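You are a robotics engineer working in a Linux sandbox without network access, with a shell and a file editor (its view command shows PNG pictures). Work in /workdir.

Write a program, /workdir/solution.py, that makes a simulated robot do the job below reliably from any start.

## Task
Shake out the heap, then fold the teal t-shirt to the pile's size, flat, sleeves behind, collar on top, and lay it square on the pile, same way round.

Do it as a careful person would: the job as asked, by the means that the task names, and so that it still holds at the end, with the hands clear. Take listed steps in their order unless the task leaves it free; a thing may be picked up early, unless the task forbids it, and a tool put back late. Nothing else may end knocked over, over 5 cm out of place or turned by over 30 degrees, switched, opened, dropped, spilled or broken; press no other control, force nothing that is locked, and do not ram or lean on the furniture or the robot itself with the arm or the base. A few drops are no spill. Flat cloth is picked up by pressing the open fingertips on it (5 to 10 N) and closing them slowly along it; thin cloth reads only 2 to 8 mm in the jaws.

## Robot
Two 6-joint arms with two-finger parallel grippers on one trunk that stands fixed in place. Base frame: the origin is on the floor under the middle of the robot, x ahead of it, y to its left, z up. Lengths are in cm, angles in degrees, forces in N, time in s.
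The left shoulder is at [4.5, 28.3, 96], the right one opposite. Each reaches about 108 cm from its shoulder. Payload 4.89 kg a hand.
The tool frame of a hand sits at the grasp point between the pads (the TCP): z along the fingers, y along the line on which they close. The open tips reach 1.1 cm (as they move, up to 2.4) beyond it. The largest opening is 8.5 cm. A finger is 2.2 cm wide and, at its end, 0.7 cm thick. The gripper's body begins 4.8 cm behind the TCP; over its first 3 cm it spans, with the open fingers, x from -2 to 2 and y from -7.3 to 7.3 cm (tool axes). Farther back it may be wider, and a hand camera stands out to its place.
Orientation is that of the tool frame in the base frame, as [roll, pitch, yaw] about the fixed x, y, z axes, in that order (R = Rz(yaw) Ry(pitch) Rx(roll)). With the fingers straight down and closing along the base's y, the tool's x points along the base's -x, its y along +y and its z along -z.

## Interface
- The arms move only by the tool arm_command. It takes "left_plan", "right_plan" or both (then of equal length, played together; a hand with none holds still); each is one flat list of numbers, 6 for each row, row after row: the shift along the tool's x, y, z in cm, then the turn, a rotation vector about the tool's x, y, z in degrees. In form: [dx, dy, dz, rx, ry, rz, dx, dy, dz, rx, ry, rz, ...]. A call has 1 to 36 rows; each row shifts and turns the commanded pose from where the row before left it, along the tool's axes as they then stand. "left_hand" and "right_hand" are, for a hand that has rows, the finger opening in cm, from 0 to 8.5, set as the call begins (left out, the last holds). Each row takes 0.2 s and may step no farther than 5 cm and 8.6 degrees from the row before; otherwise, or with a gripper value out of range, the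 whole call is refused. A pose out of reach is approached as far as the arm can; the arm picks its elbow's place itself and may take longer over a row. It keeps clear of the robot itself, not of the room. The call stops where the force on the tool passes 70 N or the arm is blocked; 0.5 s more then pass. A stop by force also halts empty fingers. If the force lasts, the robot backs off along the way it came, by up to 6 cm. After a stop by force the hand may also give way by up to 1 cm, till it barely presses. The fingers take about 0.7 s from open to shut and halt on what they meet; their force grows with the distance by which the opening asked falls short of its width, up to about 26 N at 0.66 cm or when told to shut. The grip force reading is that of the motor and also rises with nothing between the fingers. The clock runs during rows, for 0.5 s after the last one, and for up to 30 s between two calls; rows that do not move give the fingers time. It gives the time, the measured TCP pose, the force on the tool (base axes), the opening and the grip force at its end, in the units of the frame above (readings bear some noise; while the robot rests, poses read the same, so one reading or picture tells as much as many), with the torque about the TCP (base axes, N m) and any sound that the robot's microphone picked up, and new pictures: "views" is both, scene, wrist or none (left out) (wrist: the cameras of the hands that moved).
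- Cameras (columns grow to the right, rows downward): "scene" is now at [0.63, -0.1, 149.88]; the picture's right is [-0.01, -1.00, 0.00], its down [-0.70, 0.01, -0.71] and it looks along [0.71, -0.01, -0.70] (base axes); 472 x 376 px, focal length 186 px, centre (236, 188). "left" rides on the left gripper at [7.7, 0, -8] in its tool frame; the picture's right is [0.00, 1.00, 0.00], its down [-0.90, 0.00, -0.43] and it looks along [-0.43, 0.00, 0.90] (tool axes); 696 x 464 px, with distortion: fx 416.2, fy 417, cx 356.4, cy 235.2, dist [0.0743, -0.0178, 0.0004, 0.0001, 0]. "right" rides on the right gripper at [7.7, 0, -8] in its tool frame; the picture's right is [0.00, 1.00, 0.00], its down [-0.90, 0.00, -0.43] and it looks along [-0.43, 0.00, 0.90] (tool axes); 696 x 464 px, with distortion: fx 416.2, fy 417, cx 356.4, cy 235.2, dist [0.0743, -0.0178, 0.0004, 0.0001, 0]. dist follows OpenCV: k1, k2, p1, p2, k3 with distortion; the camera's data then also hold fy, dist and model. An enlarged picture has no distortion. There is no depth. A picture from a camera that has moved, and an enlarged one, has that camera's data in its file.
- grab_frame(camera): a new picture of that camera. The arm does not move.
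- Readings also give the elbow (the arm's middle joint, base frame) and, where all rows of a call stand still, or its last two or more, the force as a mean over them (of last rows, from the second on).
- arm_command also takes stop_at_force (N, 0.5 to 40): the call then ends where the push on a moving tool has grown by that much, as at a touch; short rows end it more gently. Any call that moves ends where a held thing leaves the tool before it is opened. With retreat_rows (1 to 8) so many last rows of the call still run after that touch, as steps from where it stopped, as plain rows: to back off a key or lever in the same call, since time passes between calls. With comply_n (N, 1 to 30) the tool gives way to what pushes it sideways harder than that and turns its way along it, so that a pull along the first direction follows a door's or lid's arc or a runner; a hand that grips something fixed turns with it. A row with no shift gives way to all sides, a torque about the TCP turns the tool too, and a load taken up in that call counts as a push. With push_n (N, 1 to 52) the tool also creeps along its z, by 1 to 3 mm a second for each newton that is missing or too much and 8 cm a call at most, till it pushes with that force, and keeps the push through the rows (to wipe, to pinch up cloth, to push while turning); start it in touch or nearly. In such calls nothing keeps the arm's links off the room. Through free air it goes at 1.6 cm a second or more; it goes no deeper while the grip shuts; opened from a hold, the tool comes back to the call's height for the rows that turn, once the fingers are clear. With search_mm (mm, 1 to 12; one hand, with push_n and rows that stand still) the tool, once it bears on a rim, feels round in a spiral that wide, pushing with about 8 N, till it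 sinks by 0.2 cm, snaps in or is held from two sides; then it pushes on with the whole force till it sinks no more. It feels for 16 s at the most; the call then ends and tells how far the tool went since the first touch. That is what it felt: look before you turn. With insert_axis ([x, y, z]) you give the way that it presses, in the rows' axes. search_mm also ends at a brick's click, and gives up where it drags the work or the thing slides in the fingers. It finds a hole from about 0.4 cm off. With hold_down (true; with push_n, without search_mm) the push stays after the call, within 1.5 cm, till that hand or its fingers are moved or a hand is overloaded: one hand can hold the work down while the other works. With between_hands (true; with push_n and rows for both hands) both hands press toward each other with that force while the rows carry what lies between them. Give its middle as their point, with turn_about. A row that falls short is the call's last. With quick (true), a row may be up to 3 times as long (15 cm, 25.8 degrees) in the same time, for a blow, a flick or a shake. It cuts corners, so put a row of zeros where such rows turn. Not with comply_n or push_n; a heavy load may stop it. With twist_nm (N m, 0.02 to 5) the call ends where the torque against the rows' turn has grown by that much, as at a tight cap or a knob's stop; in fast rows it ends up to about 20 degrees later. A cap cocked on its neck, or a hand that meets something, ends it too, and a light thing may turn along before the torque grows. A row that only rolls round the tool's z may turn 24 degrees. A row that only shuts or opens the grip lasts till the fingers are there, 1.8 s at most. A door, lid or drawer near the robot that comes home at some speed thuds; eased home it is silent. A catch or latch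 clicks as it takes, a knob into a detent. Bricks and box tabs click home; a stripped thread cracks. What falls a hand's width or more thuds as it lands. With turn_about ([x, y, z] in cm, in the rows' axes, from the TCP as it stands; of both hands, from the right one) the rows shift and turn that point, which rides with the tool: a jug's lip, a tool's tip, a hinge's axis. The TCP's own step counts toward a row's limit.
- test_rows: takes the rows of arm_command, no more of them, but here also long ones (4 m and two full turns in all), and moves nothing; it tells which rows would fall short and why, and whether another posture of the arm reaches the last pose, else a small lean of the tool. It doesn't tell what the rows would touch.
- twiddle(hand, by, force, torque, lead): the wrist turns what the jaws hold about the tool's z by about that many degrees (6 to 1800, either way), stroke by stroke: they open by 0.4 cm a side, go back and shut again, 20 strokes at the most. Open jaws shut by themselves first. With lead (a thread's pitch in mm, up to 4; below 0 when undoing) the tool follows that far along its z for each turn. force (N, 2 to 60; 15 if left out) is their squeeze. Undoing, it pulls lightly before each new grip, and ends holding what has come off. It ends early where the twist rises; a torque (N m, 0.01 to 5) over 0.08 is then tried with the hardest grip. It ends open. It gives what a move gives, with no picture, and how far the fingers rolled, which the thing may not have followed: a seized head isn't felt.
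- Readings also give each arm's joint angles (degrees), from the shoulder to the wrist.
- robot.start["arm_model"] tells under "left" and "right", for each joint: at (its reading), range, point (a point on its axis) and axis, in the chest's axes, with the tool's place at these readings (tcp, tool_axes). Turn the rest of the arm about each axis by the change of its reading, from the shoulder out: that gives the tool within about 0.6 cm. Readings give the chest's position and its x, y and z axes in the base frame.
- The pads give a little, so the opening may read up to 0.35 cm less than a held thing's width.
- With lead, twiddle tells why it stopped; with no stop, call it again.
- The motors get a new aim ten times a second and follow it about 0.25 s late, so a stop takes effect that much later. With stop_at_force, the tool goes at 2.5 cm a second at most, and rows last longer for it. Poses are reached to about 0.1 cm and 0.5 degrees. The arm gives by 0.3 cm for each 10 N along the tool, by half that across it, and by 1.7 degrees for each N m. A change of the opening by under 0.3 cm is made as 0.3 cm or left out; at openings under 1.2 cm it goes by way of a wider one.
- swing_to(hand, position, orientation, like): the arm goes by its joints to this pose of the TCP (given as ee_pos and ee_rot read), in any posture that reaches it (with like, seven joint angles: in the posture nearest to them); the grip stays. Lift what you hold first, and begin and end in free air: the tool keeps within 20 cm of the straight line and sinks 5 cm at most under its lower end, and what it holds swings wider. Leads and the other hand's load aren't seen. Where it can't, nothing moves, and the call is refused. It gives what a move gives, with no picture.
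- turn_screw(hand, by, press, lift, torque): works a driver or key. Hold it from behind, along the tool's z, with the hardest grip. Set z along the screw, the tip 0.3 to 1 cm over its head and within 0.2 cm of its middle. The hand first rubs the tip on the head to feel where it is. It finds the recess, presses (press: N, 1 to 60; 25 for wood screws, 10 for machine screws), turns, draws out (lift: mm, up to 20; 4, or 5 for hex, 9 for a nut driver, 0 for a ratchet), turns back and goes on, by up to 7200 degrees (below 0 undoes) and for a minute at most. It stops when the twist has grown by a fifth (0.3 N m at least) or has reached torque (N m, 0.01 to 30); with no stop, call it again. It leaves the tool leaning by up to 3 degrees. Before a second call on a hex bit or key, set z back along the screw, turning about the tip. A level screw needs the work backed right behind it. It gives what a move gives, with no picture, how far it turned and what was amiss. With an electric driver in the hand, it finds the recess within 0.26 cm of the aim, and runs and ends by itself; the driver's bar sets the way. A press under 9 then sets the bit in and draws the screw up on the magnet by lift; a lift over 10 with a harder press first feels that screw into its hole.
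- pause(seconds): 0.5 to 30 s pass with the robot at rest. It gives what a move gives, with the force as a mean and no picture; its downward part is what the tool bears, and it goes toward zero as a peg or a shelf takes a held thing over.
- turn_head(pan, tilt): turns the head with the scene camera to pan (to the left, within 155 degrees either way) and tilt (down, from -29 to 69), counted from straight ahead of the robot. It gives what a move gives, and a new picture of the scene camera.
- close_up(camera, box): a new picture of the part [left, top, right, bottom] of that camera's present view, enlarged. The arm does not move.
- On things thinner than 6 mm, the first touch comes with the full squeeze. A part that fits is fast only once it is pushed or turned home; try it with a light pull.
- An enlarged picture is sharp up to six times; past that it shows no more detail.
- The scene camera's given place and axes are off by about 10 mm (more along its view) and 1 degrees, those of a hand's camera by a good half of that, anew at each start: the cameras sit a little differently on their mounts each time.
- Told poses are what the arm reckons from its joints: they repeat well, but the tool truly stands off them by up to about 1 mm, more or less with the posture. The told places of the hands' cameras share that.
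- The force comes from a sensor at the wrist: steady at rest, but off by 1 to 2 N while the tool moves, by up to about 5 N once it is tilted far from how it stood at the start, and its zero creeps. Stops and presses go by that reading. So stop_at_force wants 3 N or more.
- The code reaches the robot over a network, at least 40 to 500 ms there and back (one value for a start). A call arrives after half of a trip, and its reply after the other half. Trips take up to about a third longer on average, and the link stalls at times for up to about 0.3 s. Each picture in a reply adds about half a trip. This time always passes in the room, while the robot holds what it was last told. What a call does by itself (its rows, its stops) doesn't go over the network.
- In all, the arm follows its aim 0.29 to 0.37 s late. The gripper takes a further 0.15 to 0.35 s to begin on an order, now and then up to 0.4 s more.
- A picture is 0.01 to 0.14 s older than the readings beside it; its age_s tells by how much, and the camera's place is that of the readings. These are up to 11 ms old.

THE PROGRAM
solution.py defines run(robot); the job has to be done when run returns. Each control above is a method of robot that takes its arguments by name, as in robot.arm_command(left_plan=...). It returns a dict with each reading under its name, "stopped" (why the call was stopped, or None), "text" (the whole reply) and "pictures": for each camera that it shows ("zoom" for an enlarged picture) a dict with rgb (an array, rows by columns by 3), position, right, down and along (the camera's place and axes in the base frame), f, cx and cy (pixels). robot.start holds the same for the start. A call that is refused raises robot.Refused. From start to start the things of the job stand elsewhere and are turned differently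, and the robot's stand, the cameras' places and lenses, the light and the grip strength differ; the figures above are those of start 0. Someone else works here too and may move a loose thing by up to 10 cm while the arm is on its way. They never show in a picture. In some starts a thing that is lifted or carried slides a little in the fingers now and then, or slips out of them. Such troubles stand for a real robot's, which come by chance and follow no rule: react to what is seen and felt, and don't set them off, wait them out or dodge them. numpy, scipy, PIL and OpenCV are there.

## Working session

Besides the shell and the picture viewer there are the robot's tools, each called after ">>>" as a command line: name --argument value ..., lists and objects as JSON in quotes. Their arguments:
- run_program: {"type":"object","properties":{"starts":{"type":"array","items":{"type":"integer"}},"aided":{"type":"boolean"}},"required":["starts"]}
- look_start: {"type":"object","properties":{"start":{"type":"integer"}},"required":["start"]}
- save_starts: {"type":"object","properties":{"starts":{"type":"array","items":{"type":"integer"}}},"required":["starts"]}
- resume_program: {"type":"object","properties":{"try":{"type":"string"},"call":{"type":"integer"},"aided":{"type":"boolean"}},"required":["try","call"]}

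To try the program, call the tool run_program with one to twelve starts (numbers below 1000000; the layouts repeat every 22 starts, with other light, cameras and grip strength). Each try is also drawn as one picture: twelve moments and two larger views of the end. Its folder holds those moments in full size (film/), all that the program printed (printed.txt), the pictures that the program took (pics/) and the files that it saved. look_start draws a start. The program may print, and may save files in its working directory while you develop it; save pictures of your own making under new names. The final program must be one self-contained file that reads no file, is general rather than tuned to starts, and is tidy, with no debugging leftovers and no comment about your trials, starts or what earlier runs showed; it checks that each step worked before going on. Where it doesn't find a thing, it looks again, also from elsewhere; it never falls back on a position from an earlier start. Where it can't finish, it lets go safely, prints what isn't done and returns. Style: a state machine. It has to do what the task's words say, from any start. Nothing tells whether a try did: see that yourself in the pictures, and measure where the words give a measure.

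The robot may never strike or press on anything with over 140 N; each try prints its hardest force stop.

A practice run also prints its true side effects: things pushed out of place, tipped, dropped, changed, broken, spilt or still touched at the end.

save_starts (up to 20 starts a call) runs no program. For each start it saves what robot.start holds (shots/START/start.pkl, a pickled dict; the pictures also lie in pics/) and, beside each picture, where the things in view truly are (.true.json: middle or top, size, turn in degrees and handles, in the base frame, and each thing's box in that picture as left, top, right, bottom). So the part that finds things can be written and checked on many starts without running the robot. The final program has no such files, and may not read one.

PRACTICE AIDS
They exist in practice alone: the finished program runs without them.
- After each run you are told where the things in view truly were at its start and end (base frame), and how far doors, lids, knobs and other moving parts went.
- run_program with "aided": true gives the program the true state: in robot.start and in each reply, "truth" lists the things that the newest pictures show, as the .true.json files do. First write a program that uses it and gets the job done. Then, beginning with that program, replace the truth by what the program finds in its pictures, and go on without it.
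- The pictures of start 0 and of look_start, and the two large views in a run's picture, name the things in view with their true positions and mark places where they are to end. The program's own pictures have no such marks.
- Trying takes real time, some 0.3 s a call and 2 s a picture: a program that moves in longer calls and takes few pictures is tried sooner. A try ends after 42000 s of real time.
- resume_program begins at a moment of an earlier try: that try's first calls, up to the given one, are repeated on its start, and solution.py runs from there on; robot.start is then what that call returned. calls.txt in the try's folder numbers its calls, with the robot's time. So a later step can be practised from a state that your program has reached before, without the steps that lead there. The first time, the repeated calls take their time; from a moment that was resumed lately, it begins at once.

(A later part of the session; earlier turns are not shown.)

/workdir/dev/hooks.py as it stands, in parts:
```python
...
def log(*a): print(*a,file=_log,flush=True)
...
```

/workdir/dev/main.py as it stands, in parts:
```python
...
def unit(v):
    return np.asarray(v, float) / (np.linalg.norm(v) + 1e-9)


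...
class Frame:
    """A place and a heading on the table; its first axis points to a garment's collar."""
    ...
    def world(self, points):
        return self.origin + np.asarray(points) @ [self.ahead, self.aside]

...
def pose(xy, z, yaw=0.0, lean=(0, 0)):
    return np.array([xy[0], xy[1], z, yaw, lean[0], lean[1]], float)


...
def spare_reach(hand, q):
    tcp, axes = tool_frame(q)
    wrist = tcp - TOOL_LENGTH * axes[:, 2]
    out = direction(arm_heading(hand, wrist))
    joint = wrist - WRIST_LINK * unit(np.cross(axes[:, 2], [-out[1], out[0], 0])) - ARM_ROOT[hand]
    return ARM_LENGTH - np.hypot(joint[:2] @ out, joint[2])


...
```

View /workdir/pics/m2.png

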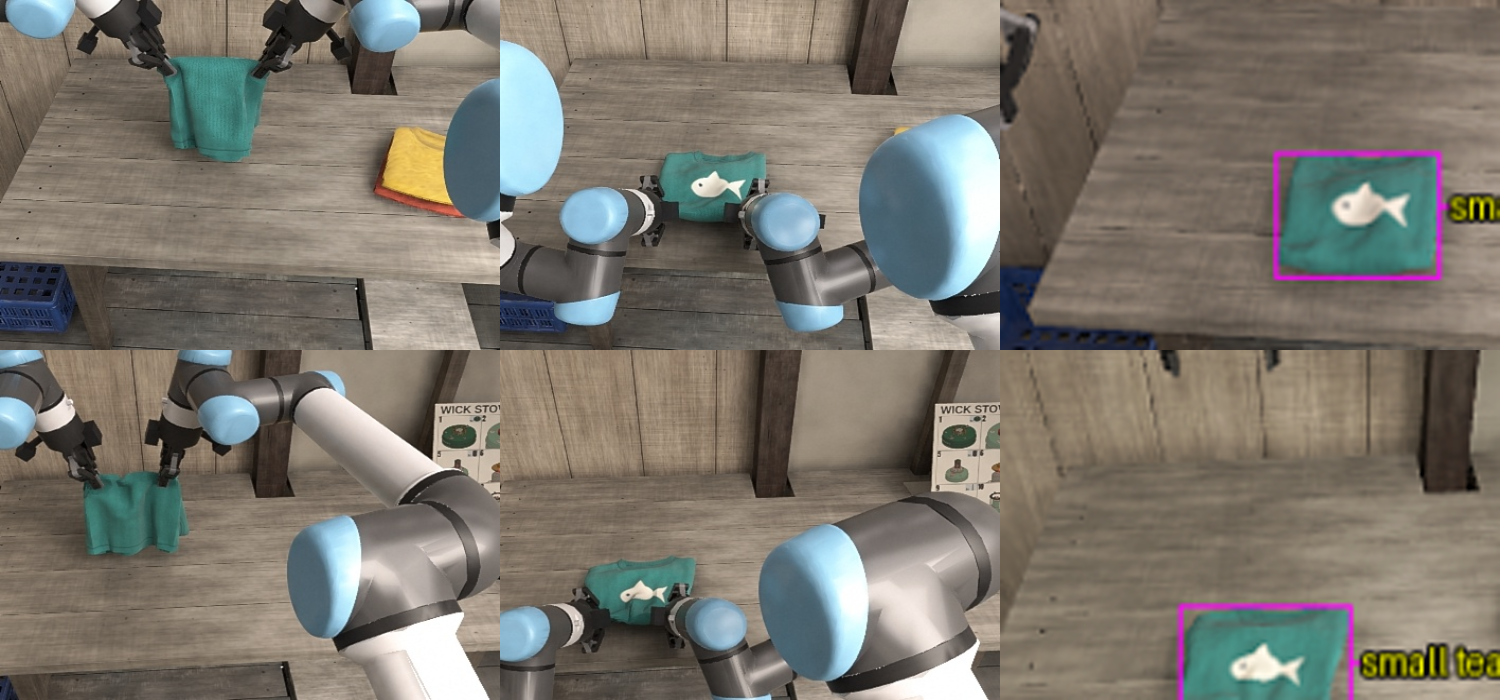

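View /workdir/pics/m.png

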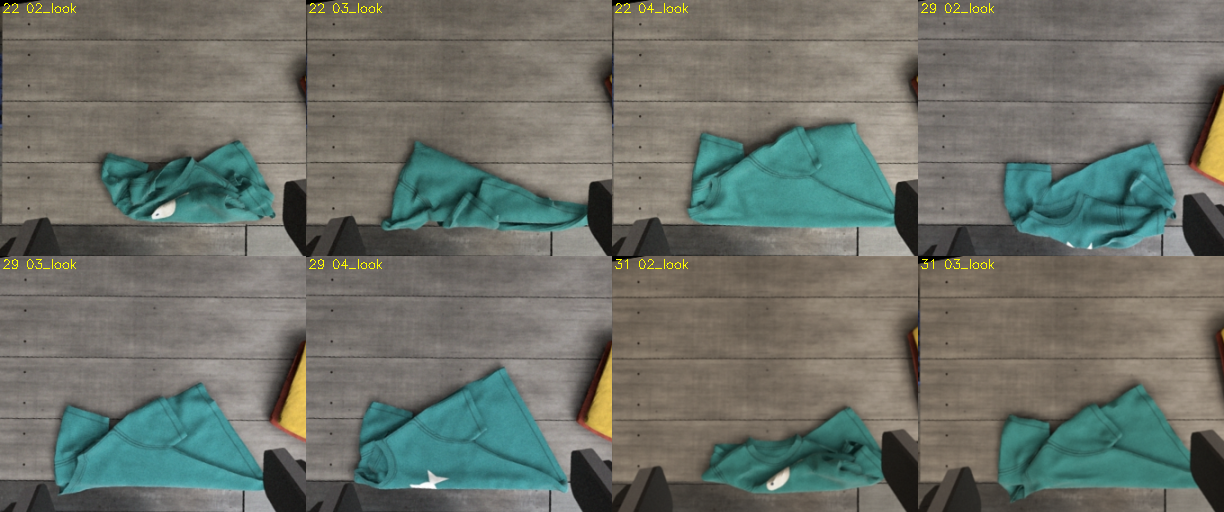

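```bash
cd /workdir; python3 - <<'E'
import re,glob,ast,cv2,numpy as np,json
for r in ('019_start22','019_start29','019_start31','019_start23','019_start24','017_start2'):
    L=open(f'runs/{r}/log.txt').read().split('=====')
    for seg in L:
        if not seg.startswith(' shake_out'): continue
        ls=seg.split('\n'); 
        for i,l in enumerate(ls):
            if "grab_frame" in l:
                t=ast.literal_eval(l[l.index('} {')+2:]) if '} {' in l else {}
                print(r[4:],l.split("'")[3][:5],*[n+str([round(x) for x in c]) for n,c in zip('ABCD',t.get('own_corners',[]))],'N',[round(x) for x in t.get('neck',[])], '' if 'scene' in l else '| hold '+' '.join(re.findall(r'[lr]:\[ *\S+ +\S+ +\S+',ls[i-1]))+' | pinch '+' '.join(re.findall(r'[lr]:\[ *\S+ +\S+',ls[i+1])))
        sp=[l for l in ls if ' l:' in l and ' r:' in l]
        print('    last',re.sub(r' +',' ',sp[-4])[:150])
E
ls runs/019_start22/pics | tr '\n' ' '
```

```text
start22 scene A[83, -2, 113] B[84, 2, 118] C[81, 2, 129] D[72, 1, 93] N [85, 2, 106] 
start22 left A[61, -24, 80] B[65, -22, 84] C[64, -22, 96] D[66, -10, 73] N [72, -17, 74] | hold l:[ 64.5  11.  103. r:[ 64.4 -20.9  96.2 | pinch l:[ 69.2  -4.9
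    last [31] t=64.4 real=63 l:[ 78. 20.1 114.7 -87. -0.1 0.3] w0.25 f[-0.8, -2.1, 0.2] r:[ 78.1 -14.2 114.9 94.2 0.1 0.2] w0.4 f[-0.6, 2.1, -0.2] 
start22 scene A[82, 3, 130] B[77, -5, 103] C[81, 2, 81] D[86, 0, 95] N [78, 12, 88] 
start22 left A[66, -21, 107] B[62, -24, 80] C[76, -6, 73] D[71, -18, 73] N [67, -4, 74] | hold l:[ 64.6  11.1 103. r:[ 64.6 -21.  107. | pinch l:[76.1 -8.
    last [53] t=124.8 real=66 l:[ 78. 26.9 114.9 16. 0.3 -0. ] w0.37 f[0.0, -1.6, -0.4] r:[ 78. -20.9 114.8 -15.4 0. 0. ] w0.37 f[0.7, 1.4, -0.1] 
start22 scene A[84, -4, 83] B[78, 2, 88] C[80, 9, 111] D[88, 3, 100] N [83, 4, 126] 
start22 right A[80, 2, 73] B[72, 9, 74] C[61, 39, 77] D[77, 28, 73] N [66, 36, 92] | hold l:[64.6 35.  96. r:[ 64.6  -5.2 102.8 | pinch r:[ 79.6   3.4
    last [79] t=192.7 real=25 l:[ 78. 27. 114.9 24.1 0.1 -0.1] w0.37 f[-0.6, -1.8, -0.3] r:[ 77.9 -20.9 115. -38.9 0.4 0. ] w0.37 f[-0.7, 2.1, 0.5] 
start29 scene A[81, 1, 113] B[83, 1, 119] C[81, 2, 129] D[75, -1, 94] N [84, 1, 108] 
start29 left A[64, -22, 78] B[66, -22, 83] C[64, -22, 94] D[71, -10, 73] N [70, -14, 74] | hold l:[ 63.9  11.1 103.2 r:[ 63.9 -20.8  94.8 | pinch l:[72.8 -6.3
    last [32] t=50.7 real=63 l:[ 78. 24.5 115.2 41.1 -0.2 -0.1] w0.32 f[-0.1, -5.0, 0.9] r:[ 78.1 -10.4 115.2 95.4 1.5 0.3] w0.27 f[-1.0, 6.3, 0.3] 
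start29 scene A[83, 2, 130] B[80, -3, 102] C[72, -1, 81] D[85, 0, 97] N [84, 6, 88] 
start29 left A[66, -22, 108] B[60, -26, 80] C[65, -12, 73] D[69, -22, 76] N [74, -9, 73] | hold l:[ 63.9  11.2 103.1 r:[ 63.9 -20.9 108.1 | pinch l:[74.6 -6.2
    last [55] t=105.9 real=51 l:[ 77.9 30. 114.8 22.7 0.1 0.1] w0.41 f[-0.2, -1.5, -0.4] r:[ 78.1 -15.9 115.2 -23.4 0. 0.3] w0.36 f[-1.4, 2.5, -0.1] 
start29 scene A[86, -3, 101] B[83, 2, 130] C[90, 5, 96] D[78, -3, 80] N [83, 3, 86] 
start29 left A[65, -27, 79] B[65, -23, 107] C[74, -16, 76] D[76, -8, 73] N [73, -8, 74] | hold l:[ 64.   11.  103.1 r:[ 63.8 -21.  108.1 | pinch l:[72.2 -3.7
    last [79] t=158.2 real=44 l:[ 78. 31.2 115.2 32.4 0.2 0.2] w0.36 f[-0.3, -2.7, 0.2] r:[ 78. -17.2 115.1 -14.9 0.2 -0.1] w0.2 f[-1.1, 3.2, 0.0] 
start31 scene A[85, 4, 114] B[84, 5, 119] C[81, 3, 129] D[72, 2, 94] N [86, 3, 107] 
start31 left A[65, -19, 80] B[66, -18, 86] C[64, -22, 97] D[65, -10, 73] N [70, -17, 75] | hold l:[ 63.7  11.  102.9 r:[ 63.8 -20.9  97.1 | pinch l:[ 67.3  -5.4
    last [33] t=51.7 real=68 l:[ 77.9 23. 115. -81.8 0.3 0.1] w0.39 f[0.0, -3.3, 0.1] r:[ 78. -17. 114.9 93.6 0.4 0.1] w0.27 f[0.2, 3.3, -0.9] 
start31 scene A[82, 2, 131] B[79, -6, 103] C[76, -1, 81] D[85, 4, 98] N [81, 5, 88] 
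start31 left A[65, -21, 108] B[56, -25, 82] C[70, -10, 73] D[67, -22, 76] N [71, -10, 74] | hold l:[ 63.7  11.  103.1 r:[ 63.7 -20.9 107.8 | pinch l:[ 73.3 -10.8
    last [54] t=103.5 real=52 l:[ 78. 26.2 114.5 7.5 0. -0.2] w0.43 f[0.8, -4.0, -0.3] r:[ 78. -20. 114.9 -10.4 0. 0.1] w0.39 f[0.0, 2.9, -0.9] 
start31 scene A[75, -4, 103] B[81, 0, 125] C[83, 3, 94] D[80, -2, 82] N [80, 5, 84] 
start31 left A[56, -27, 82] B[62, -24, 104] C[68, -16, 75] D[71, -12, 73] N [70, -5, 73] | hold l:[ 63.6  11.1 102.9 r:[ 63.6 -21.1 108. | pinch l:[ 65.4  -2.7
000_left.json 000_left.png 000_right.json 000_right.png 000_scene.json 000_scene.png 002_left.json 002_left.png 003_right.json 003_right.png 006_left.json 006_left.png 007_right.json 007_right.png 009_left.json 009_left.png 010_right.json 010_right.png 013_right.json 013_right.png 015_right.json 015_right.png 018_left.json 018_left.png 029_scene.json 029_scene.png 031_left.json 031_left.png 047_left.json 047_left.png 058_scene.json 058_scene.png 060_left.json 060_left.png 076_left.json 076_left.png 086_scene.json 086_scene.png 088_right.json 088_right.png 108_left.json 108_left.png Traceback (most recent call last):
  File "<stdin>", line 12, in <module>
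IndexError: list index out of range
```

```bash
cd /workdir; cat > dev/t8.py <<'E'
import sys,numpy as np,glob,re
sys.path.insert(0,'dev'); from main import *
P={}
for f in glob.glob('runs/01[34]_start*/log.txt'):
    for l in open(f):
        m=re.match(r'PILE \S+ \S+ \[ *(\S+) +(\S+) *\] (\S+)',l)
        if m: P[int(f.split('start')[1].split('/')[0])]=[float(x) for x in m.groups()]
def sl(F,x,y,z,tilt,roll):
    t,r=np.radians([tilt,roll]); f=np.array([np.sin(t),-np.cos(t)*np.sin(r)]); lean=unit(f)*np.degrees(np.arccos(np.cos(t)*np.cos(r)))
    return pose(F.world((x,y)),z,0,Frame((0,0),F.angle).world(lean))
for k in sorted(P):
    F=Frame(P[k][:2],P[k][2]); out=[]
    for roll,tm in ((30,40),(30,55),(30,70),(40,55),(50,55)):
        best=(99,0)
        for t in range(10,tm+1,5):
            for pull in np.arange(0,25,0.5):
                if spare_reach('left',sl(F,7.5-t/40-pull,7.2,77+19.5,t,roll))>0.8: best=min(best,(pull,t)); break
        out.append(f'r{roll}/t{tm}: {best[0]:4.1f}({best[1]})')
    print(k,P[k],*out,'| end',round(spare_reach('left',sl(F,-8,7.2,79.5,55,10)),1))
E
python3 dev/t8.py; python3 - <<'E'
import re,glob
for f in sorted(glob.glob('/workdir/runs/01[79]_start*/log.txt')):
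    o=[]
    for seg in open(f).read().split('====='):
        if seg.startswith(' shake_out'):
            m=re.findall(r'l:\[ *(\S+) +(\S+) +(\S+).*r:\[ *(\S+) +(\S+) +(\S+)',seg)
            sp=[float(a[1])-float(a[4]) for a in m if abs(float(a[2])-115)<1]
            p=re.search(r'r:\[ *(\S+) +(\S+) +73\.\d+ +(\S+)[^\]]*\] w0',seg)
            o.append((round(max(sp),1) if sp else None, p.groups() if p and not o else ''))
    print(f.split('/')[3],o)
E
grep -B8 -A6 "does not hold" runs/019_start31/log.txt | cut -c1-200
```

```text
0 [87.7, -32.8, 25.3] r30/t40:  7.5(35) r30/t55:  7.5(35) r30/t70:  7.5(35) r40/t55:  0.5(30) r50/t55:  0.0(10) | end -2.4
1 [90.2, -28.4, -18.4] r30/t40:  6.5(40) r30/t55:  4.0(55) r30/t70:  3.0(65) r40/t55:  3.5(55) r50/t55:  3.5(55) | end 9.3
2 [80.2, -31.3, 18.5] r30/t40:  0.0(10) r30/t55:  0.0(10) r30/t70:  0.0(10) r40/t55:  0.0(10) r50/t55:  0.0(10) | end 5.6
3 [77.5, -40.0, 2.6] r30/t40:  1.5(40) r30/t55:  1.0(45) r30/t70:  1.0(45) r40/t55:  0.0(35) r50/t55:  0.0(25) | end 5.0
4 [82.7, -25.3, 8.2] r30/t40:  0.0(15) r30/t55:  0.0(15) r30/t70:  0.0(15) r40/t55:  0.0(10) r50/t55:  0.0(10) | end 12.2
5 [85.9, -32.4, -17.0] r30/t40:  5.5(40) r30/t55:  2.5(55) r30/t70:  2.0(60) r40/t55:  2.0(55) r50/t55:  2.0(55) | end 9.6
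6 [81.3, -38.4, -22.8] r30/t40:  6.5(40) r30/t55:  4.0(55) r30/t70:  3.5(60) r40/t55:  3.5(55) r50/t55:  3.5(55) | end 8.8
7 [80.1, -27.3, -20.5] r30/t40:  0.0(35) r30/t55:  0.0(35) r30/t70:  0.0(35) r40/t55:  0.0(30) r50/t55:  0.0(30) | end 17.6
8 [85.4, -36.2, 19.5] r30/t40:  8.0(35) r30/t55:  8.0(35) r30/t70:  8.0(35) r40/t55:  2.5(30) r50/t55:  0.0(20) | end -1.7
9 [85.9, -31.1, 11.4] r30/t40:  0.5(40) r30/t55:  0.0(45) r30/t70:  0.0(45) r40/t55:  0.0(25) r50/t55:  0.0(15) | end 4.8
10 [82.4, -38.2, -3.4] r30/t40:  5.0(40) r30/t55:  3.5(50) r30/t70:  3.5(50) r40/t55:  2.0(50) r50/t55:  1.5(45) | end 5.3
11 [82.9, -40.7, -7.2] r30/t40:  8.0(40) r30/t55:  6.5(50) r30/t70:  6.5(50) r40/t55:  5.0(50) r50/t55:  4.5(45) | end 3.8
12 [79.3, -33.9, -9.0] r30/t40:  0.0(40) r30/t55:  0.0(40) r30/t70:  0.0(40) r40/t55:  0.0(30) r50/t55:  0.0(30) | end 11.8
13 [78.3, -32.3, 15.6] r30/t40:  0.0(10) r30/t55:  0.0(10) r30/t70:  0.0(10) r40/t55:  0.0(10) r50/t55:  0.0(10) | end 6.8
14 [90.0, -35.6, -8.0] r30/t40: 10.0(40) r30/t55:  8.0(55) r30/t70:  8.0(55) r40/t55:  7.0(55) r50/t55:  6.5(50) | end 3.4
15 [83.1, -41.4, 11.3] r30/t40: 11.0(40) r30/t55: 11.0(40) r30/t70: 11.0(40) r40/t55:  7.0(30) r50/t55:  4.0(30) | end -1.9
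16 [81.0, -38.1, -14.1] r30/t40:  5.0(40) r30/t55:  2.5(55) r30/t70:  2.5(55) r40/t55:  2.0(50) r50/t55:  1.5(50) | end 8.3
17 [79.0, -39.6, -15.6] r30/t40:  4.5(40) r30/t55:  2.5(55) r30/t70:  2.0(60) r40/t55:  1.5(55) r50/t55:  1.0(55) | end 8.6
18 [86.3, -30.1, -21.1] r30/t40:  5.0(40) r30/t55:  2.0(55) r30/t70:  1.5(60) r40/t55:  2.0(55) r50/t55:  2.0(55) | end 11.2
19 [84.8, -24.5, 4.4] r30/t40:  0.0(25) r30/t55:  0.0(25) r30/t70:  0.0(25) r40/t55:  0.0(15) r50/t55:  0.0(10) | end 12.5
20 [90.4, -27.0, 25.0] r30/t40:  2.0(35) r30/t55:  2.0(35) r30/t70:  2.0(35) r40/t55:  0.0(20) r50/t55:  0.0(10) | end 0.6
21 [89.0, -25.3, -11.9] r30/t40:  2.5(40) r30/t55:  0.0(55) r30/t70:  0.0(55) r40/t55:  0.0(50) r50/t55:  0.0(50) | end 11.9
017_start0 [(50.5, ('77.6', '-5.9', '78.2'))]
017_start1 [(51.0, ('77.5', '-5.8', '93.3'))]
017_start10 [(51.9, ('77.6', '-5.9', '82.7')), (52.5, ''), (39.7, '')]
017_start11 [(50.7, ('77.5', '-5.7', '94.5')), (53.2, '')]
017_start2 [(36.8, ('77.6', '-5.7', '93.4')), (48.5, ''), (48.5, '')]
017_start3 [(51.9, ('77.5', '-6.', '94.1'))]
017_start4 [(52.0, ('77.7', '-5.7', '93.2'))]
017_start5 [(53.3, ('77.5', '-5.7', '96.')), (None, ''), (None, ''), (41.4, ''), (49.4, '')]
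017_start6 [(48.4, ('77.6', '-5.7', '93.3'))]
017_start7 [(51.0, ('77.8', '-5.5', '94.5'))]
017_start8 [(50.4, ('77.7', '-5.6', '84.7'))]
017_start9 [(54.0, ('77.7', '-5.8', '93.2'))]
019_start22 [(34.3, ('77.4', '-5.9', '94.')), (47.8, ''), (48.0, '')]
019_start23 [(52.5, ('77.6', '-5.9', '78.8'))]
019_start24 [(49.7, ('77.4', '-5.8', '80.5'))]
019_start25 [(53.2, ('77.6', '-5.8', '79.4'))]
019_start26 [(51.3, ('77.7', '-5.6', '94.8'))]
019_start27 [(51.9, ('77.6', '-5.7', '88.4'))]
019_start28 [(52.2, ('77.3', '-5.9', '93.1'))]
019_start29 [(34.9, ('77.3', '-5.6', '95.6')), (45.9, ''), (48.4, '')]
019_start30 [(52.3, ('77.6', '-5.7', '93.5'))]
019_start31 [(40.0, ('77.3', '-5.8', '93.7')), (46.2, ''), (45.7, '')]
019_start32 [(51.5, ('77.8', '-5.8', '73.8'))]
019_start33 [(50.2, ('77.5', '-5.9', '93.4'))]
[67] grab_frame {'camera': 'scene'} {'own_corners': [[75.4, -4.5, 103.2], [81.2, 0.3, 125.3], [82.9, 3.0, 94.0], [79.9, -2.0, 82.2]], 'neck': [79.9, 5.2, 84.1], 'lies_open': 0.14, 'top_z': 129.3}
[68] t=135.7 real=67 l:[ 63.6  11.1 102.9   0.    0.1   0. ] w8.5 f[-0.2, 0.2, 0.0] r:[ 63.6 -21.1 108.  -13.7   0.    0.1] w0.08 f[0.7, 0.1, -0.7] 
[69] grab_frame {'camera': 'left'} {'own_corners': [[55.6, -26.6, 82.2], [62.4, -23.6, 103.9], [68.0, -15.7, 75.1], [70.7, -12.3, 73.1]], 'neck': [70.2, -5.3, 73.2], 'lies_open': 0.23, 'top_z': 108.3}
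[70] t=138.0 real=59 l:[ 65.4  -2.7  88.9 -79.9  -0.1   0.2] w3.04 f[0.6, 0.1, 0.6] 
[71] t=139.6 real=37 l:[ 65.5  -2.6  73.7 -79.9   0.   -0.2] w3.04 f[0.5, 0.1, 2.8] 
[72] t=140.8 real=35 l:[ 65.5  -2.6  73.6 -79.9   0.1  -0.3] w3.04 f[0.0, 0.6, 5.3] 
[73] t=143.2 real=77 l:[ 65.4  -2.7  73.6 -80.   -0.   -0.4] w0.35 f[-0.7, -0.5, 6.4] 
[74] t=146.8 real=98 l:[ 77.9  25.8 114.8 -80.    0.   -0.1] w0.35 f[1.0, -2.0, 0.0] r:[ 78.  -19.9 114.9 -13.7  -0.1   0.1] w0.04 f[0.1, 2.1, -1.1] 
TROUBLE the right hand does not hold the cloth
===== let_go
[75] t=148.9 real=50 l:[ 78.1  16.8  88.8 -80.1   0.    0.4] w0.31 f[0.3, 0.2, 0.8] r:[ 55.7 -35.1 105.7 -13.7   0.1  -0.3] w0.0 f[0.2, -0.3, -0.3] stopped in row 7 (right hand): the held thing left t
TROUBLE stopped in row 7 (right hand): the held thing left the tool; the commanded pose is now the measured one
```

```bash
cd /workdir; ls; ls dev; wc -l dev/main.py; sed -n 1,420p dev/main.py
```

```text
__pycache__
dev
pics
runs
shots
solution.py
start0
cal9.pkl
dry.py
dry2.py
dry3.py
dry4.py
e1.py
e2.py
e3.py
e4.py
e5.py
e6.py
hooks.py
key.py
lib.py
lib2.py
main.py
main_013.py
main_014.py
main_017.py
mk.sh
mont.py
pk.py
plans.py
see.py
seq.py
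sum.sh
t1.py
t2.py
t3.py
t4.py
t5.py
t6.py
t7.py
t8.py
tops.py
v1.py
v2.py
v3.py
v4.py
viz.py
809 dev/main.py
"""Shake out a heaped t-shirt, fold it to the size of a pile and lay it on the pile.

Lengths are in cm and angles in degrees, in the base frame. A hand's pose is
[x, y, z, yaw, lean_x, lean_y]: the place of its shut fingertips, its turn about the
vertical, and how far the fingers point away from straight down.
"""
import itertools

import cv2
import numpy as np
from scipy.ndimage import gaussian_filter1d, map_coordinates, maximum_filter1d
from scipy.optimize import least_squares
from scipy.spatial.transform import Rotation

HANDS = ("left", "right")
SIDE = {"left": 1, "right": -1}
OTHER = {"left": "right", "right": "left"}

# The arm's build: first axis, offsets of the wrist, and upper arm plus forearm.
ARM_ROOT = {"left": np.array([6.0, 42.0, 96.0]), "right": np.array([6.0, -42.0, 96.0])}
WRIST_ASIDE, WRIST_LINK, TOOL_LENGTH, ARM_LENGTH = 13.35, 10.0, 24.2, 81.6
TIP = 2.4

BITE = 3.0          # opening with which cloth is pinched
INSET = 2.0         # a pinch's distance from the cloth's edge
PRESS = 7           # N on the fingertips while they close
SHOULDER_GRIP = 14.5
FIRST = (-70, "right")
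FINISH = ((4.7, 11), (8, 1.5), (0, 1.3))
CROSS = dict(inset=3.5, bite=7, roll=0, tilt=45)
ON_TABLE = False

# Half the outline of a small t-shirt from neck to hem: (toward the collar, sideways).
PATTERN = np.array([(-1.1, 0), (-0.8, 3), (0, 5.2), (-1.5, 6.8), (-4.8, 13.2), (-11.2, 24.8),
                    (-19.2, 19.6), (-18.2, 15.9), (-43.5, 15.3), (-43.5, 0)])
CUFF_TOP, CUFF_LOW, ARMPIT, HEM_CORNER = PATTERN[5:9]


class Trouble(Exception):
    """A step did not work."""


# ---------------------------------------------------------------- geometry

def unit(v):
    return np.asarray(v, float) / (np.linalg.norm(v) + 1e-9)


def heading(v):
    return float(np.degrees(np.arctan2(v[1], v[0])))


def direction(angle):
    return np.array([np.cos(np.radians(angle)), np.sin(np.radians(angle))])


def wrap(angle):
    return (angle + 180) % 360 - 180


class Frame:
    """A place and a heading on the table; its first axis points to a garment's collar."""

    def __init__(self, origin, angle):
        self.origin, self.angle = np.asarray(origin, float), wrap(angle)
        self.ahead, self.aside = direction(angle), direction(angle + 90)

    def world(self, points):
        return self.origin + np.asarray(points) @ [self.ahead, self.aside]

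    def local(self, points):
        return (np.asarray(points) - self.origin) @ np.transpose([self.ahead, self.aside])


def pose(xy, z, yaw=0.0, lean=(0, 0)):
    return np.array([xy[0], xy[1], z, yaw, lean[0], lean[1]], float)


def raised(q, dz):
    return q + [0, 0, dz, 0, 0, 0]


def tool_frame(q):
    """The TCP and the tool's axes at a pose."""
    c, s = direction(q[3])
    lean = Rotation.from_rotvec([q[5], -q[4], 0], degrees=True).as_matrix()
    axes = lean @ [[-c, -s, 0], [-s, c, 0], [0, 0, -1]]
    return q[:3] - TIP * axes[:, 2], axes


def arm_heading(hand, point):
    d = point[:2] - ARM_ROOT[hand][:2]
    return heading(d) + SIDE[hand] * np.degrees(np.arcsin(WRIST_ASIDE / np.linalg.norm(d)))


def spare_reach(hand, q):
    tcp, axes = tool_frame(q)
    wrist = tcp - TOOL_LENGTH * axes[:, 2]
    out = direction(arm_heading(hand, wrist))
    joint = wrist - WRIST_LINK * unit(np.cross(axes[:, 2], [-out[1], out[0], 0])) - ARM_ROOT[hand]
    return ARM_LENGTH - np.hypot(joint[:2] @ out, joint[2])


def within_reach(hand, q):
    """The pose, leant outward as far as the arm needs to get there."""
    q = q.copy()
    for _ in range(75):
        if spare_reach(hand, q) > 0.6:
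            return q
        q[4:] += direction(arm_heading(hand, q))
    raise Trouble(f"the {hand} hand cannot reach {q[:3].round()}")


def pinch_pose(hand, xy, z, closing, other=None):
    """A pose with both fingertips level that closes about along the heading `closing`.

    Where the other hand works close by, at `other`, camera and wrist keep away from it.
    """
    arm, options = arm_heading(hand, xy), []
    gap = np.inf if other is None else np.linalg.norm(other - xy)
    for off, half_turn in itertools.product(range(-80, 91, 10), (-90, 90)):
        twist = wrap(closing + off + half_turn - arm)
        ahead = direction(arm + twist)
        for lean in sorted(range(-38, 25, 2), key=abs) if abs(twist) < 140 else ():
            q = pose(xy, z, arm + twist, ahead * lean)
            if gap < 20 and (lean < 0 or q[4:] @ unit(other - xy) < np.interp(gap, (9, 14), (19, 9))):
                continue
            if spare_reach(hand, q) > 0.8:
                options.append((abs(off) + 1.5 * abs(lean) + 0.02 * abs(twist), q))
                break
    if not options:
        raise Trouble(f"the {hand} hand cannot pinch at {xy.round()}")
    return min(options, key=lambda option: option[0])[1]


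# ---------------------------------------------------------------- arms

class Arms:
    """Moves the hands through poses and keeps their latest readings."""

    def __init__(self, robot):
        self.robot, self.last = robot, dict(robot.start)
        self.yaw, self.unloaded = dict.fromkeys(HANDS, 0.0), {}

    def call(self, name, **arguments):
        try:
            reply = getattr(self.robot, name)(**arguments)
        except self.robot.Refused as refusal:
            raise Trouble(f"{name} was refused: {refusal}") from refusal
        self.last.update(reply)
        return reply

    def tool(self, hand):
        axes = Rotation.from_euler("xyz", self.last[hand + "_ee_rot"], degrees=True).as_matrix()
        return np.array(self.last[hand + "_ee_pos"], float), axes

    def at(self, hand):
        tcp, axes = self.tool(hand)
        fingers = axes[:, 2]
        lean = unit(fingers[:2]) * np.degrees(np.arccos(np.clip(-fingers[2], -1, 1)))
        upright = Rotation.from_rotvec([-lean[1], lean[0], 0], degrees=True).apply(axes[:, 0])
        self.yaw[hand] += wrap(heading(-upright) - self.yaw[hand])
        return np.array([*(tcp + TIP * fingers), self.yaw[hand], *lean])

    def holds(self, hand):
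        return 0.06 < self.last[hand + "_width"] < 2.5

    def play(self, paths, opening=None, **options):
        """Runs one row for each pose of the paths, and checks that the hands got there."""
        length = len(next(iter(paths.values())))
        for first in range(0, length, 36):
            arguments = dict(options)
            for hand, path in paths.items():
                frames = [self.tool(hand)] + [tool_frame(q) for q in path[first:first + 36]]
                rows = [[*(a.T @ (q - p)), *Rotation.from_matrix(a.T @ b).as_rotvec(degrees=True)]
                        for (p, a), (q, b) in zip(frames, frames[1:])]
                arguments[hand + "_plan"] = np.round(rows, 4).ravel().tolist()
                if opening is not None:
                    arguments[hand + "_hand"] = opening
            stopped = self.call("arm_command", **arguments).get("stopped")
            miss = 0
            for hand, path in paths.items():
                gaps = [np.linalg.norm(self.tool(hand)[0] - tool_frame(q)[0])
                        + np.linalg.norm(self.tool(hand)[1] - tool_frame(q)[1])
                        for q in path[first:first + 36]]
                self.yaw[hand] = path[first + int(np.argmin(gaps))][3]
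                miss = max(miss, gaps[-1])
            if stopped or miss > 2:
                raise Trouble(stopped or "a hand fell short of its aim")

    def move(self, ways, step=4.6, quick=False, rest=0, opening=None):
        """Takes each hand through its list of poses, the hands keeping pace with each other."""
        step, turn = (2 * step, 23) if quick else (step, 8.2)
        paths = {hand: [self.at(hand)] for hand in ways}
        ways = {hand: paths[hand] + list(way) for hand, way in ways.items()}
        for leg in range(1, len(next(iter(ways.values())))):
            count = 1
            while True:
                part = {hand: [within_reach(hand, q) for q in
                               np.linspace(way[leg - 1], way[leg], count + 1)[1:]]
                        for hand, way in ways.items()}
                worst = 0
                for hand in ways:
                    frames = [tool_frame(q) for q in paths[hand][-1:] + part[hand]]
                    for (p, a), (q, b) in zip(frames, frames[1:]):
                        angle = np.degrees(Rotation.from_matrix(a.T @ b).magnitude())
                        worst = max(worst, np.linalg.norm(q - p) / step, angle / turn)
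                if worst <= 1 or count > 100:
                    break
                count = max(count + 1, int(count * worst))
            for hand in ways:
                paths[hand] += part[hand] + part[hand][-1:] * quick
        self.play({hand: path[1:] + path[-1:] * rest for hand, path in paths.items()},
                  opening, quick=quick)

    def stay(self, hands, rows=1, opening=None, **options):
        for hand in hands:
            options[hand + "_plan"] = [0] * 6 * rows
            if opening is not None:
                options[hand + "_hand"] = opening
        self.call("arm_command", **options)

    def check_hold(self, hands):
        for hand in hands:
            if not self.holds(hand):
                raise Trouble(f"the {hand} hand does not hold the cloth")

    def carry(self, ways, **options):
        self.move(ways, **options)
        self.check_hold(ways)

    def press(self, hands, force):
        """Feels its way down till the fingertips bear on what lies below them."""
        for _ in range(5):
            self.stay(hands, 2, push_n=force)
            hands = [hand for hand in hands if self.last[hand + "_ft_force"][2] < self.unloaded[hand] + 1]
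            if not hands:
                return

    def pinch(self, poses, thickness=0.3, hover=16, bite=BITE):
        """Comes down on the cloth from above, presses on it and closes the fingers."""
        apart = 8 * (len(poses) - 1)
        self.move({hand: [q + [-apart / 2, apart * SIDE[hand], hover + 8, 0, 0, 0], raised(q, hover)]
                   for hand, q in poses.items()}, quick=True, opening=bite)
        self.unloaded = {hand: self.last[hand + "_ft_force"][2] for hand in poses}
        sunk = thickness - (bite / 8.5) ** 2
        self.move({hand: [raised(q, sunk + 3), raised(q, sunk + 0.5)] for hand, q in poses.items()})
        empty = list(poses)
        for again in range(3):
            if again:
                self.stay(empty, opening=bite + 0.5 * again)
                self.move({hand: [raised(poses[hand], sunk + dz) for dz in (2, 0.5)] for hand in empty})
            self.press(empty, PRESS + again)
            self.stay(empty, 1, opening=0, push_n=PRESS + again)
            empty = [hand for hand in poses if not self.holds(hand)]
            if not empty:
                break
        self.check_hold(poses)

    def shake(self, hands, depth):
        self.play({hand: [raised(self.at(hand), dz) for dz in (-depth, -depth, 0, 0) * 2]
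                   for hand in hands}, quick=True)
        self.check_hold(hands)

    def release(self, hands, opening=BITE + 0.5):
        self.stay(hands, opening=opening)
        self.move({hand: [self.at(hand) - np.r_[back * self.tool(hand)[1][:, 2], 0, 0, 0] for back in (4, 12)]
                   for hand in hands})


# ---------------------------------------------------------------- cameras

def camera_axes(view):
    return np.array([view["right"], view["down"], view["along"]])


def lens(view):
    matrix = [[view["f"], 0, view["cx"]], [0, view.get("fy", view["f"]), view["cy"]], [0, 0, 1]]
    distortion = view.get("dist")
    return np.array(matrix, float), np.zeros(5) if distortion is None else np.array(distortion, float)


def sight_lines(view, pixels):
    """Directions through these pixels, in the camera's axes."""
    flat = cv2.undistortPoints(np.asarray(pixels, float).reshape(-1, 1, 2) + 0.5, *lens(view))
    return np.c_[flat[:, 0], np.ones(len(flat))]


def remounted(view, mount):
    """The view with its camera turned by mount[:3] and shifted by mount[3:] in its own axes."""
    right, down, along = Rotation.from_rotvec(mount[:3], degrees=True).as_matrix() @ camera_axes(view)
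    position = view["position"] + mount[3:] @ camera_axes(view)
    return dict(view, right=right, down=down, along=along, position=position)


def calibrate(views):
    """Finds how the hand cameras sit on their mounts, from spots that several views share.

    Takes (hand, view) pairs; returns each hand's correction and the spots' places.
    """
    sift, spots = cv2.SIFT_create(2500, contrastThreshold=0.01), []
    for _, view in views:
        grey = cv2.GaussianBlur(cv2.cvtColor(view["rgb"], cv2.COLOR_RGB2GRAY), (0, 0), 0.8)
        keys, looks = sift.detectAndCompute(cv2.createCLAHE(2, (6, 6)).apply(grey), None)
        spots.append((sight_lines(view, [key.pt for key in keys]), looks))

    def meet(mounts, i, j, a, b):
        """How far two bundles of sight lines miss each other (px), where, and how far away."""
        one, two = (remounted(views[k][1], mounts.reshape(2, 6)[HANDS.index(views[k][0])])
                    for k in (i, j))
        a, b, base = a @ camera_axes(one), b @ camera_axes(two), two["position"] - one["position"]
        normal = np.cross(a, b)
        size = np.linalg.norm(normal, axis=1) + 1e-9
        depth = (np.cross(base, b) * normal).sum(1) / size ** 2
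        miss = normal @ base / size / np.maximum(depth, 20) * one["f"]
        return miss, one["position"] + a * depth[:, None], depth

    mounts, pairs = np.zeros(12), []
    for i, j in itertools.combinations(range(len(views)), 2):
        matches = [m for m, n in cv2.BFMatcher().knnMatch(spots[i][1], spots[j][1], k=2)
                   if m.distance < 0.75 * n.distance]
        a = spots[i][0][[m.queryIdx for m in matches]]
        b = spots[j][0][[m.trainIdx for m in matches]]
        miss, _, depth = meet(mounts, i, j, a, b)
        good = (abs(miss) < 25) & (depth > 20) & (depth < 200)
        pairs.append((i, j, a[good], b[good]))
    for scale in (5, 1.5, 0.6):
        mounts = least_squares(lambda m: np.concatenate([meet(m, *p)[0] for p in pairs] + [m / 2]),
                               mounts, loss="cauchy", f_scale=scale).x
    places = [place[abs(miss) < 1] for miss, place, _ in (meet(mounts, *p) for p in pairs)]
    return dict(zip(HANDS, mounts.reshape(2, 6))), np.vstack(places)


class Plan:
    """A picture redrawn as seen from straight above, true to scale at the height z."""

    SCALE, SIZE = 5, np.array([84, 112])

    def __init__(self, view, z):
        self.corner = np.array([88, view["position"][1]]) + self.SIZE / 2
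        xy = self.place(np.moveaxis(np.indices(self.SIZE * self.SCALE), 0, -1))
        seen = (np.dstack([xy, np.full(xy.shape[:2], z)]) - view["position"]) @ camera_axes(view).T
        x, y = np.moveaxis(seen[..., :2] / np.maximum(seen[..., 2:], 1), -1, 0)
        matrix, (k1, k2, p1, p2, k3) = lens(view)
        r = np.minimum(x * x + y * y, 2)
        gain = 1 + k1 * r + k2 * r ** 2 + k3 * r ** 3
        u = matrix[0, 2] + matrix[0, 0] * (x * gain + 2 * p1 * x * y + p2 * (r + 2 * x * x))
        v = matrix[1, 2] + matrix[1, 1] * (y * gain + 2 * p2 * x * y + p1 * (r + 2 * y * y))
        self.rgb = cv2.remap(view["rgb"], np.float32(u - 0.5), np.float32(v - 0.5), cv2.INTER_LINEAR)

    def place(self, cells):
        return self.corner - (np.asarray(cells) + 0.5) / self.SCALE

    def cell(self, points):
        return (self.corner - points) * self.SCALE - 0.5


def teal(rgb):
    r, g, b = np.moveaxis(cv2.GaussianBlur(rgb, (0, 0), 0.8).astype(np.float32), -1, 0)
    return (g - r > 0.22 * g + 3) & (b - r > 0.12 * g) & (b < 1.15 * g) & (b > 0.62 * g)


def blobs(mask):
    """The outlines of a mask's patches, the largest first."""
    clean = cv2.morphologyEx(mask.astype(np.uint8), cv2.MORPH_OPEN, np.ones((3, 3), np.uint8))
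    found = cv2.findContours(clean, cv2.RETR_EXTERNAL, cv2.CHAIN_APPROX_NONE)[0]
    return sorted(found, key=cv2.contourArea, reverse=True)


def resampled(line, step):
    run = np.r_[0, np.cumsum(np.linalg.norm(np.diff(line, axis=0), axis=1))]
    return np.stack([np.interp(np.arange(0, run[-1], step), run, c) for c in line.T], 1)


# ---------------------------------------------------------------- garments

def pattern_rim():
    """Points round the whole pattern, and the outward direction at each."""
    points = resampled(np.vstack([PATTERN, PATTERN[-2::-1] * [1, -1]]), 0.8)
    along = np.roll(points, -1, 0) - np.roll(points, 1, 0)
    return points, along[:, ::-1] * [1, -1] / np.linalg.norm(along, axis=1, keepdims=True)


RIM, RIM_OUT = pattern_rim()
WHOLE = np.ones(len(RIM), bool)
TRUNK = RIM[:, 0] < -22
BODY = TRUNK | (abs(RIM[:, 1]) < 12)
YOKE = {s: (RIM[:, 0] > -20) & (s * RIM[:, 1] > -13) & ((RIM[:, 0] > -6) | (s * RIM[:, 1] > 0))
        for s in (1, -1)}
FLANK = BODY & (RIM[:, 1] < np.where(RIM[:, 0] > -20, 6, 0))


class Shape:
    """A garment's outline in a plan."""

    STEP = 0.25

    def __init__(self, plan, blob):
        self.plan = plan
        self.mask = cv2.drawContours(np.zeros(plan.rgb.shape[:2], np.uint8), [blob], 0, 1, -1)
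        self.inner = plan.place(np.argwhere(self.mask))
        self.area, self.middle = len(self.inner) / plan.SCALE ** 2, self.inner.mean(0)
        inside, outside = (cv2.distanceTransform(m, cv2.DIST_L2, 5) for m in (self.mask, 1 - self.mask))
        self.depths = np.where(self.mask, inside - 0.5, 0.5 - outside) / plan.SCALE
        rim = gaussian_filter1d(plan.place(blob[:, 0, ::-1]), 1.5, axis=0, mode="wrap")
        self.rim = resampled(np.vstack([rim, rim[:1]]), self.STEP)
        if cv2.contourArea(np.float32(self.rim), oriented=True) < 0:
            self.rim = self.rim[::-1]

    def depth(self, points):
        """How far inside the outline the points lie."""
        cells = np.moveaxis(self.plan.cell(np.atleast_2d(points)), -1, 0)
        return map_coordinates(self.depths, cells, order=1, mode="nearest")

    def corners(self):
        """The outline's sharp points, each with the direction in which it points."""
        n = int(3 / self.STEP)
        a, b = self.rim - np.roll(self.rim, n, 0), np.roll(self.rim, -n, 0) - self.rim
        turn = np.degrees(np.arctan2(a[:, 0] * b[:, 1] - a[:, 1] * b[:, 0], (a * b).sum(1)))
        sharp = (turn >= min(40, turn.max())) & (turn == maximum_filter1d(turn, 2 * n, mode="wrap"))
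```

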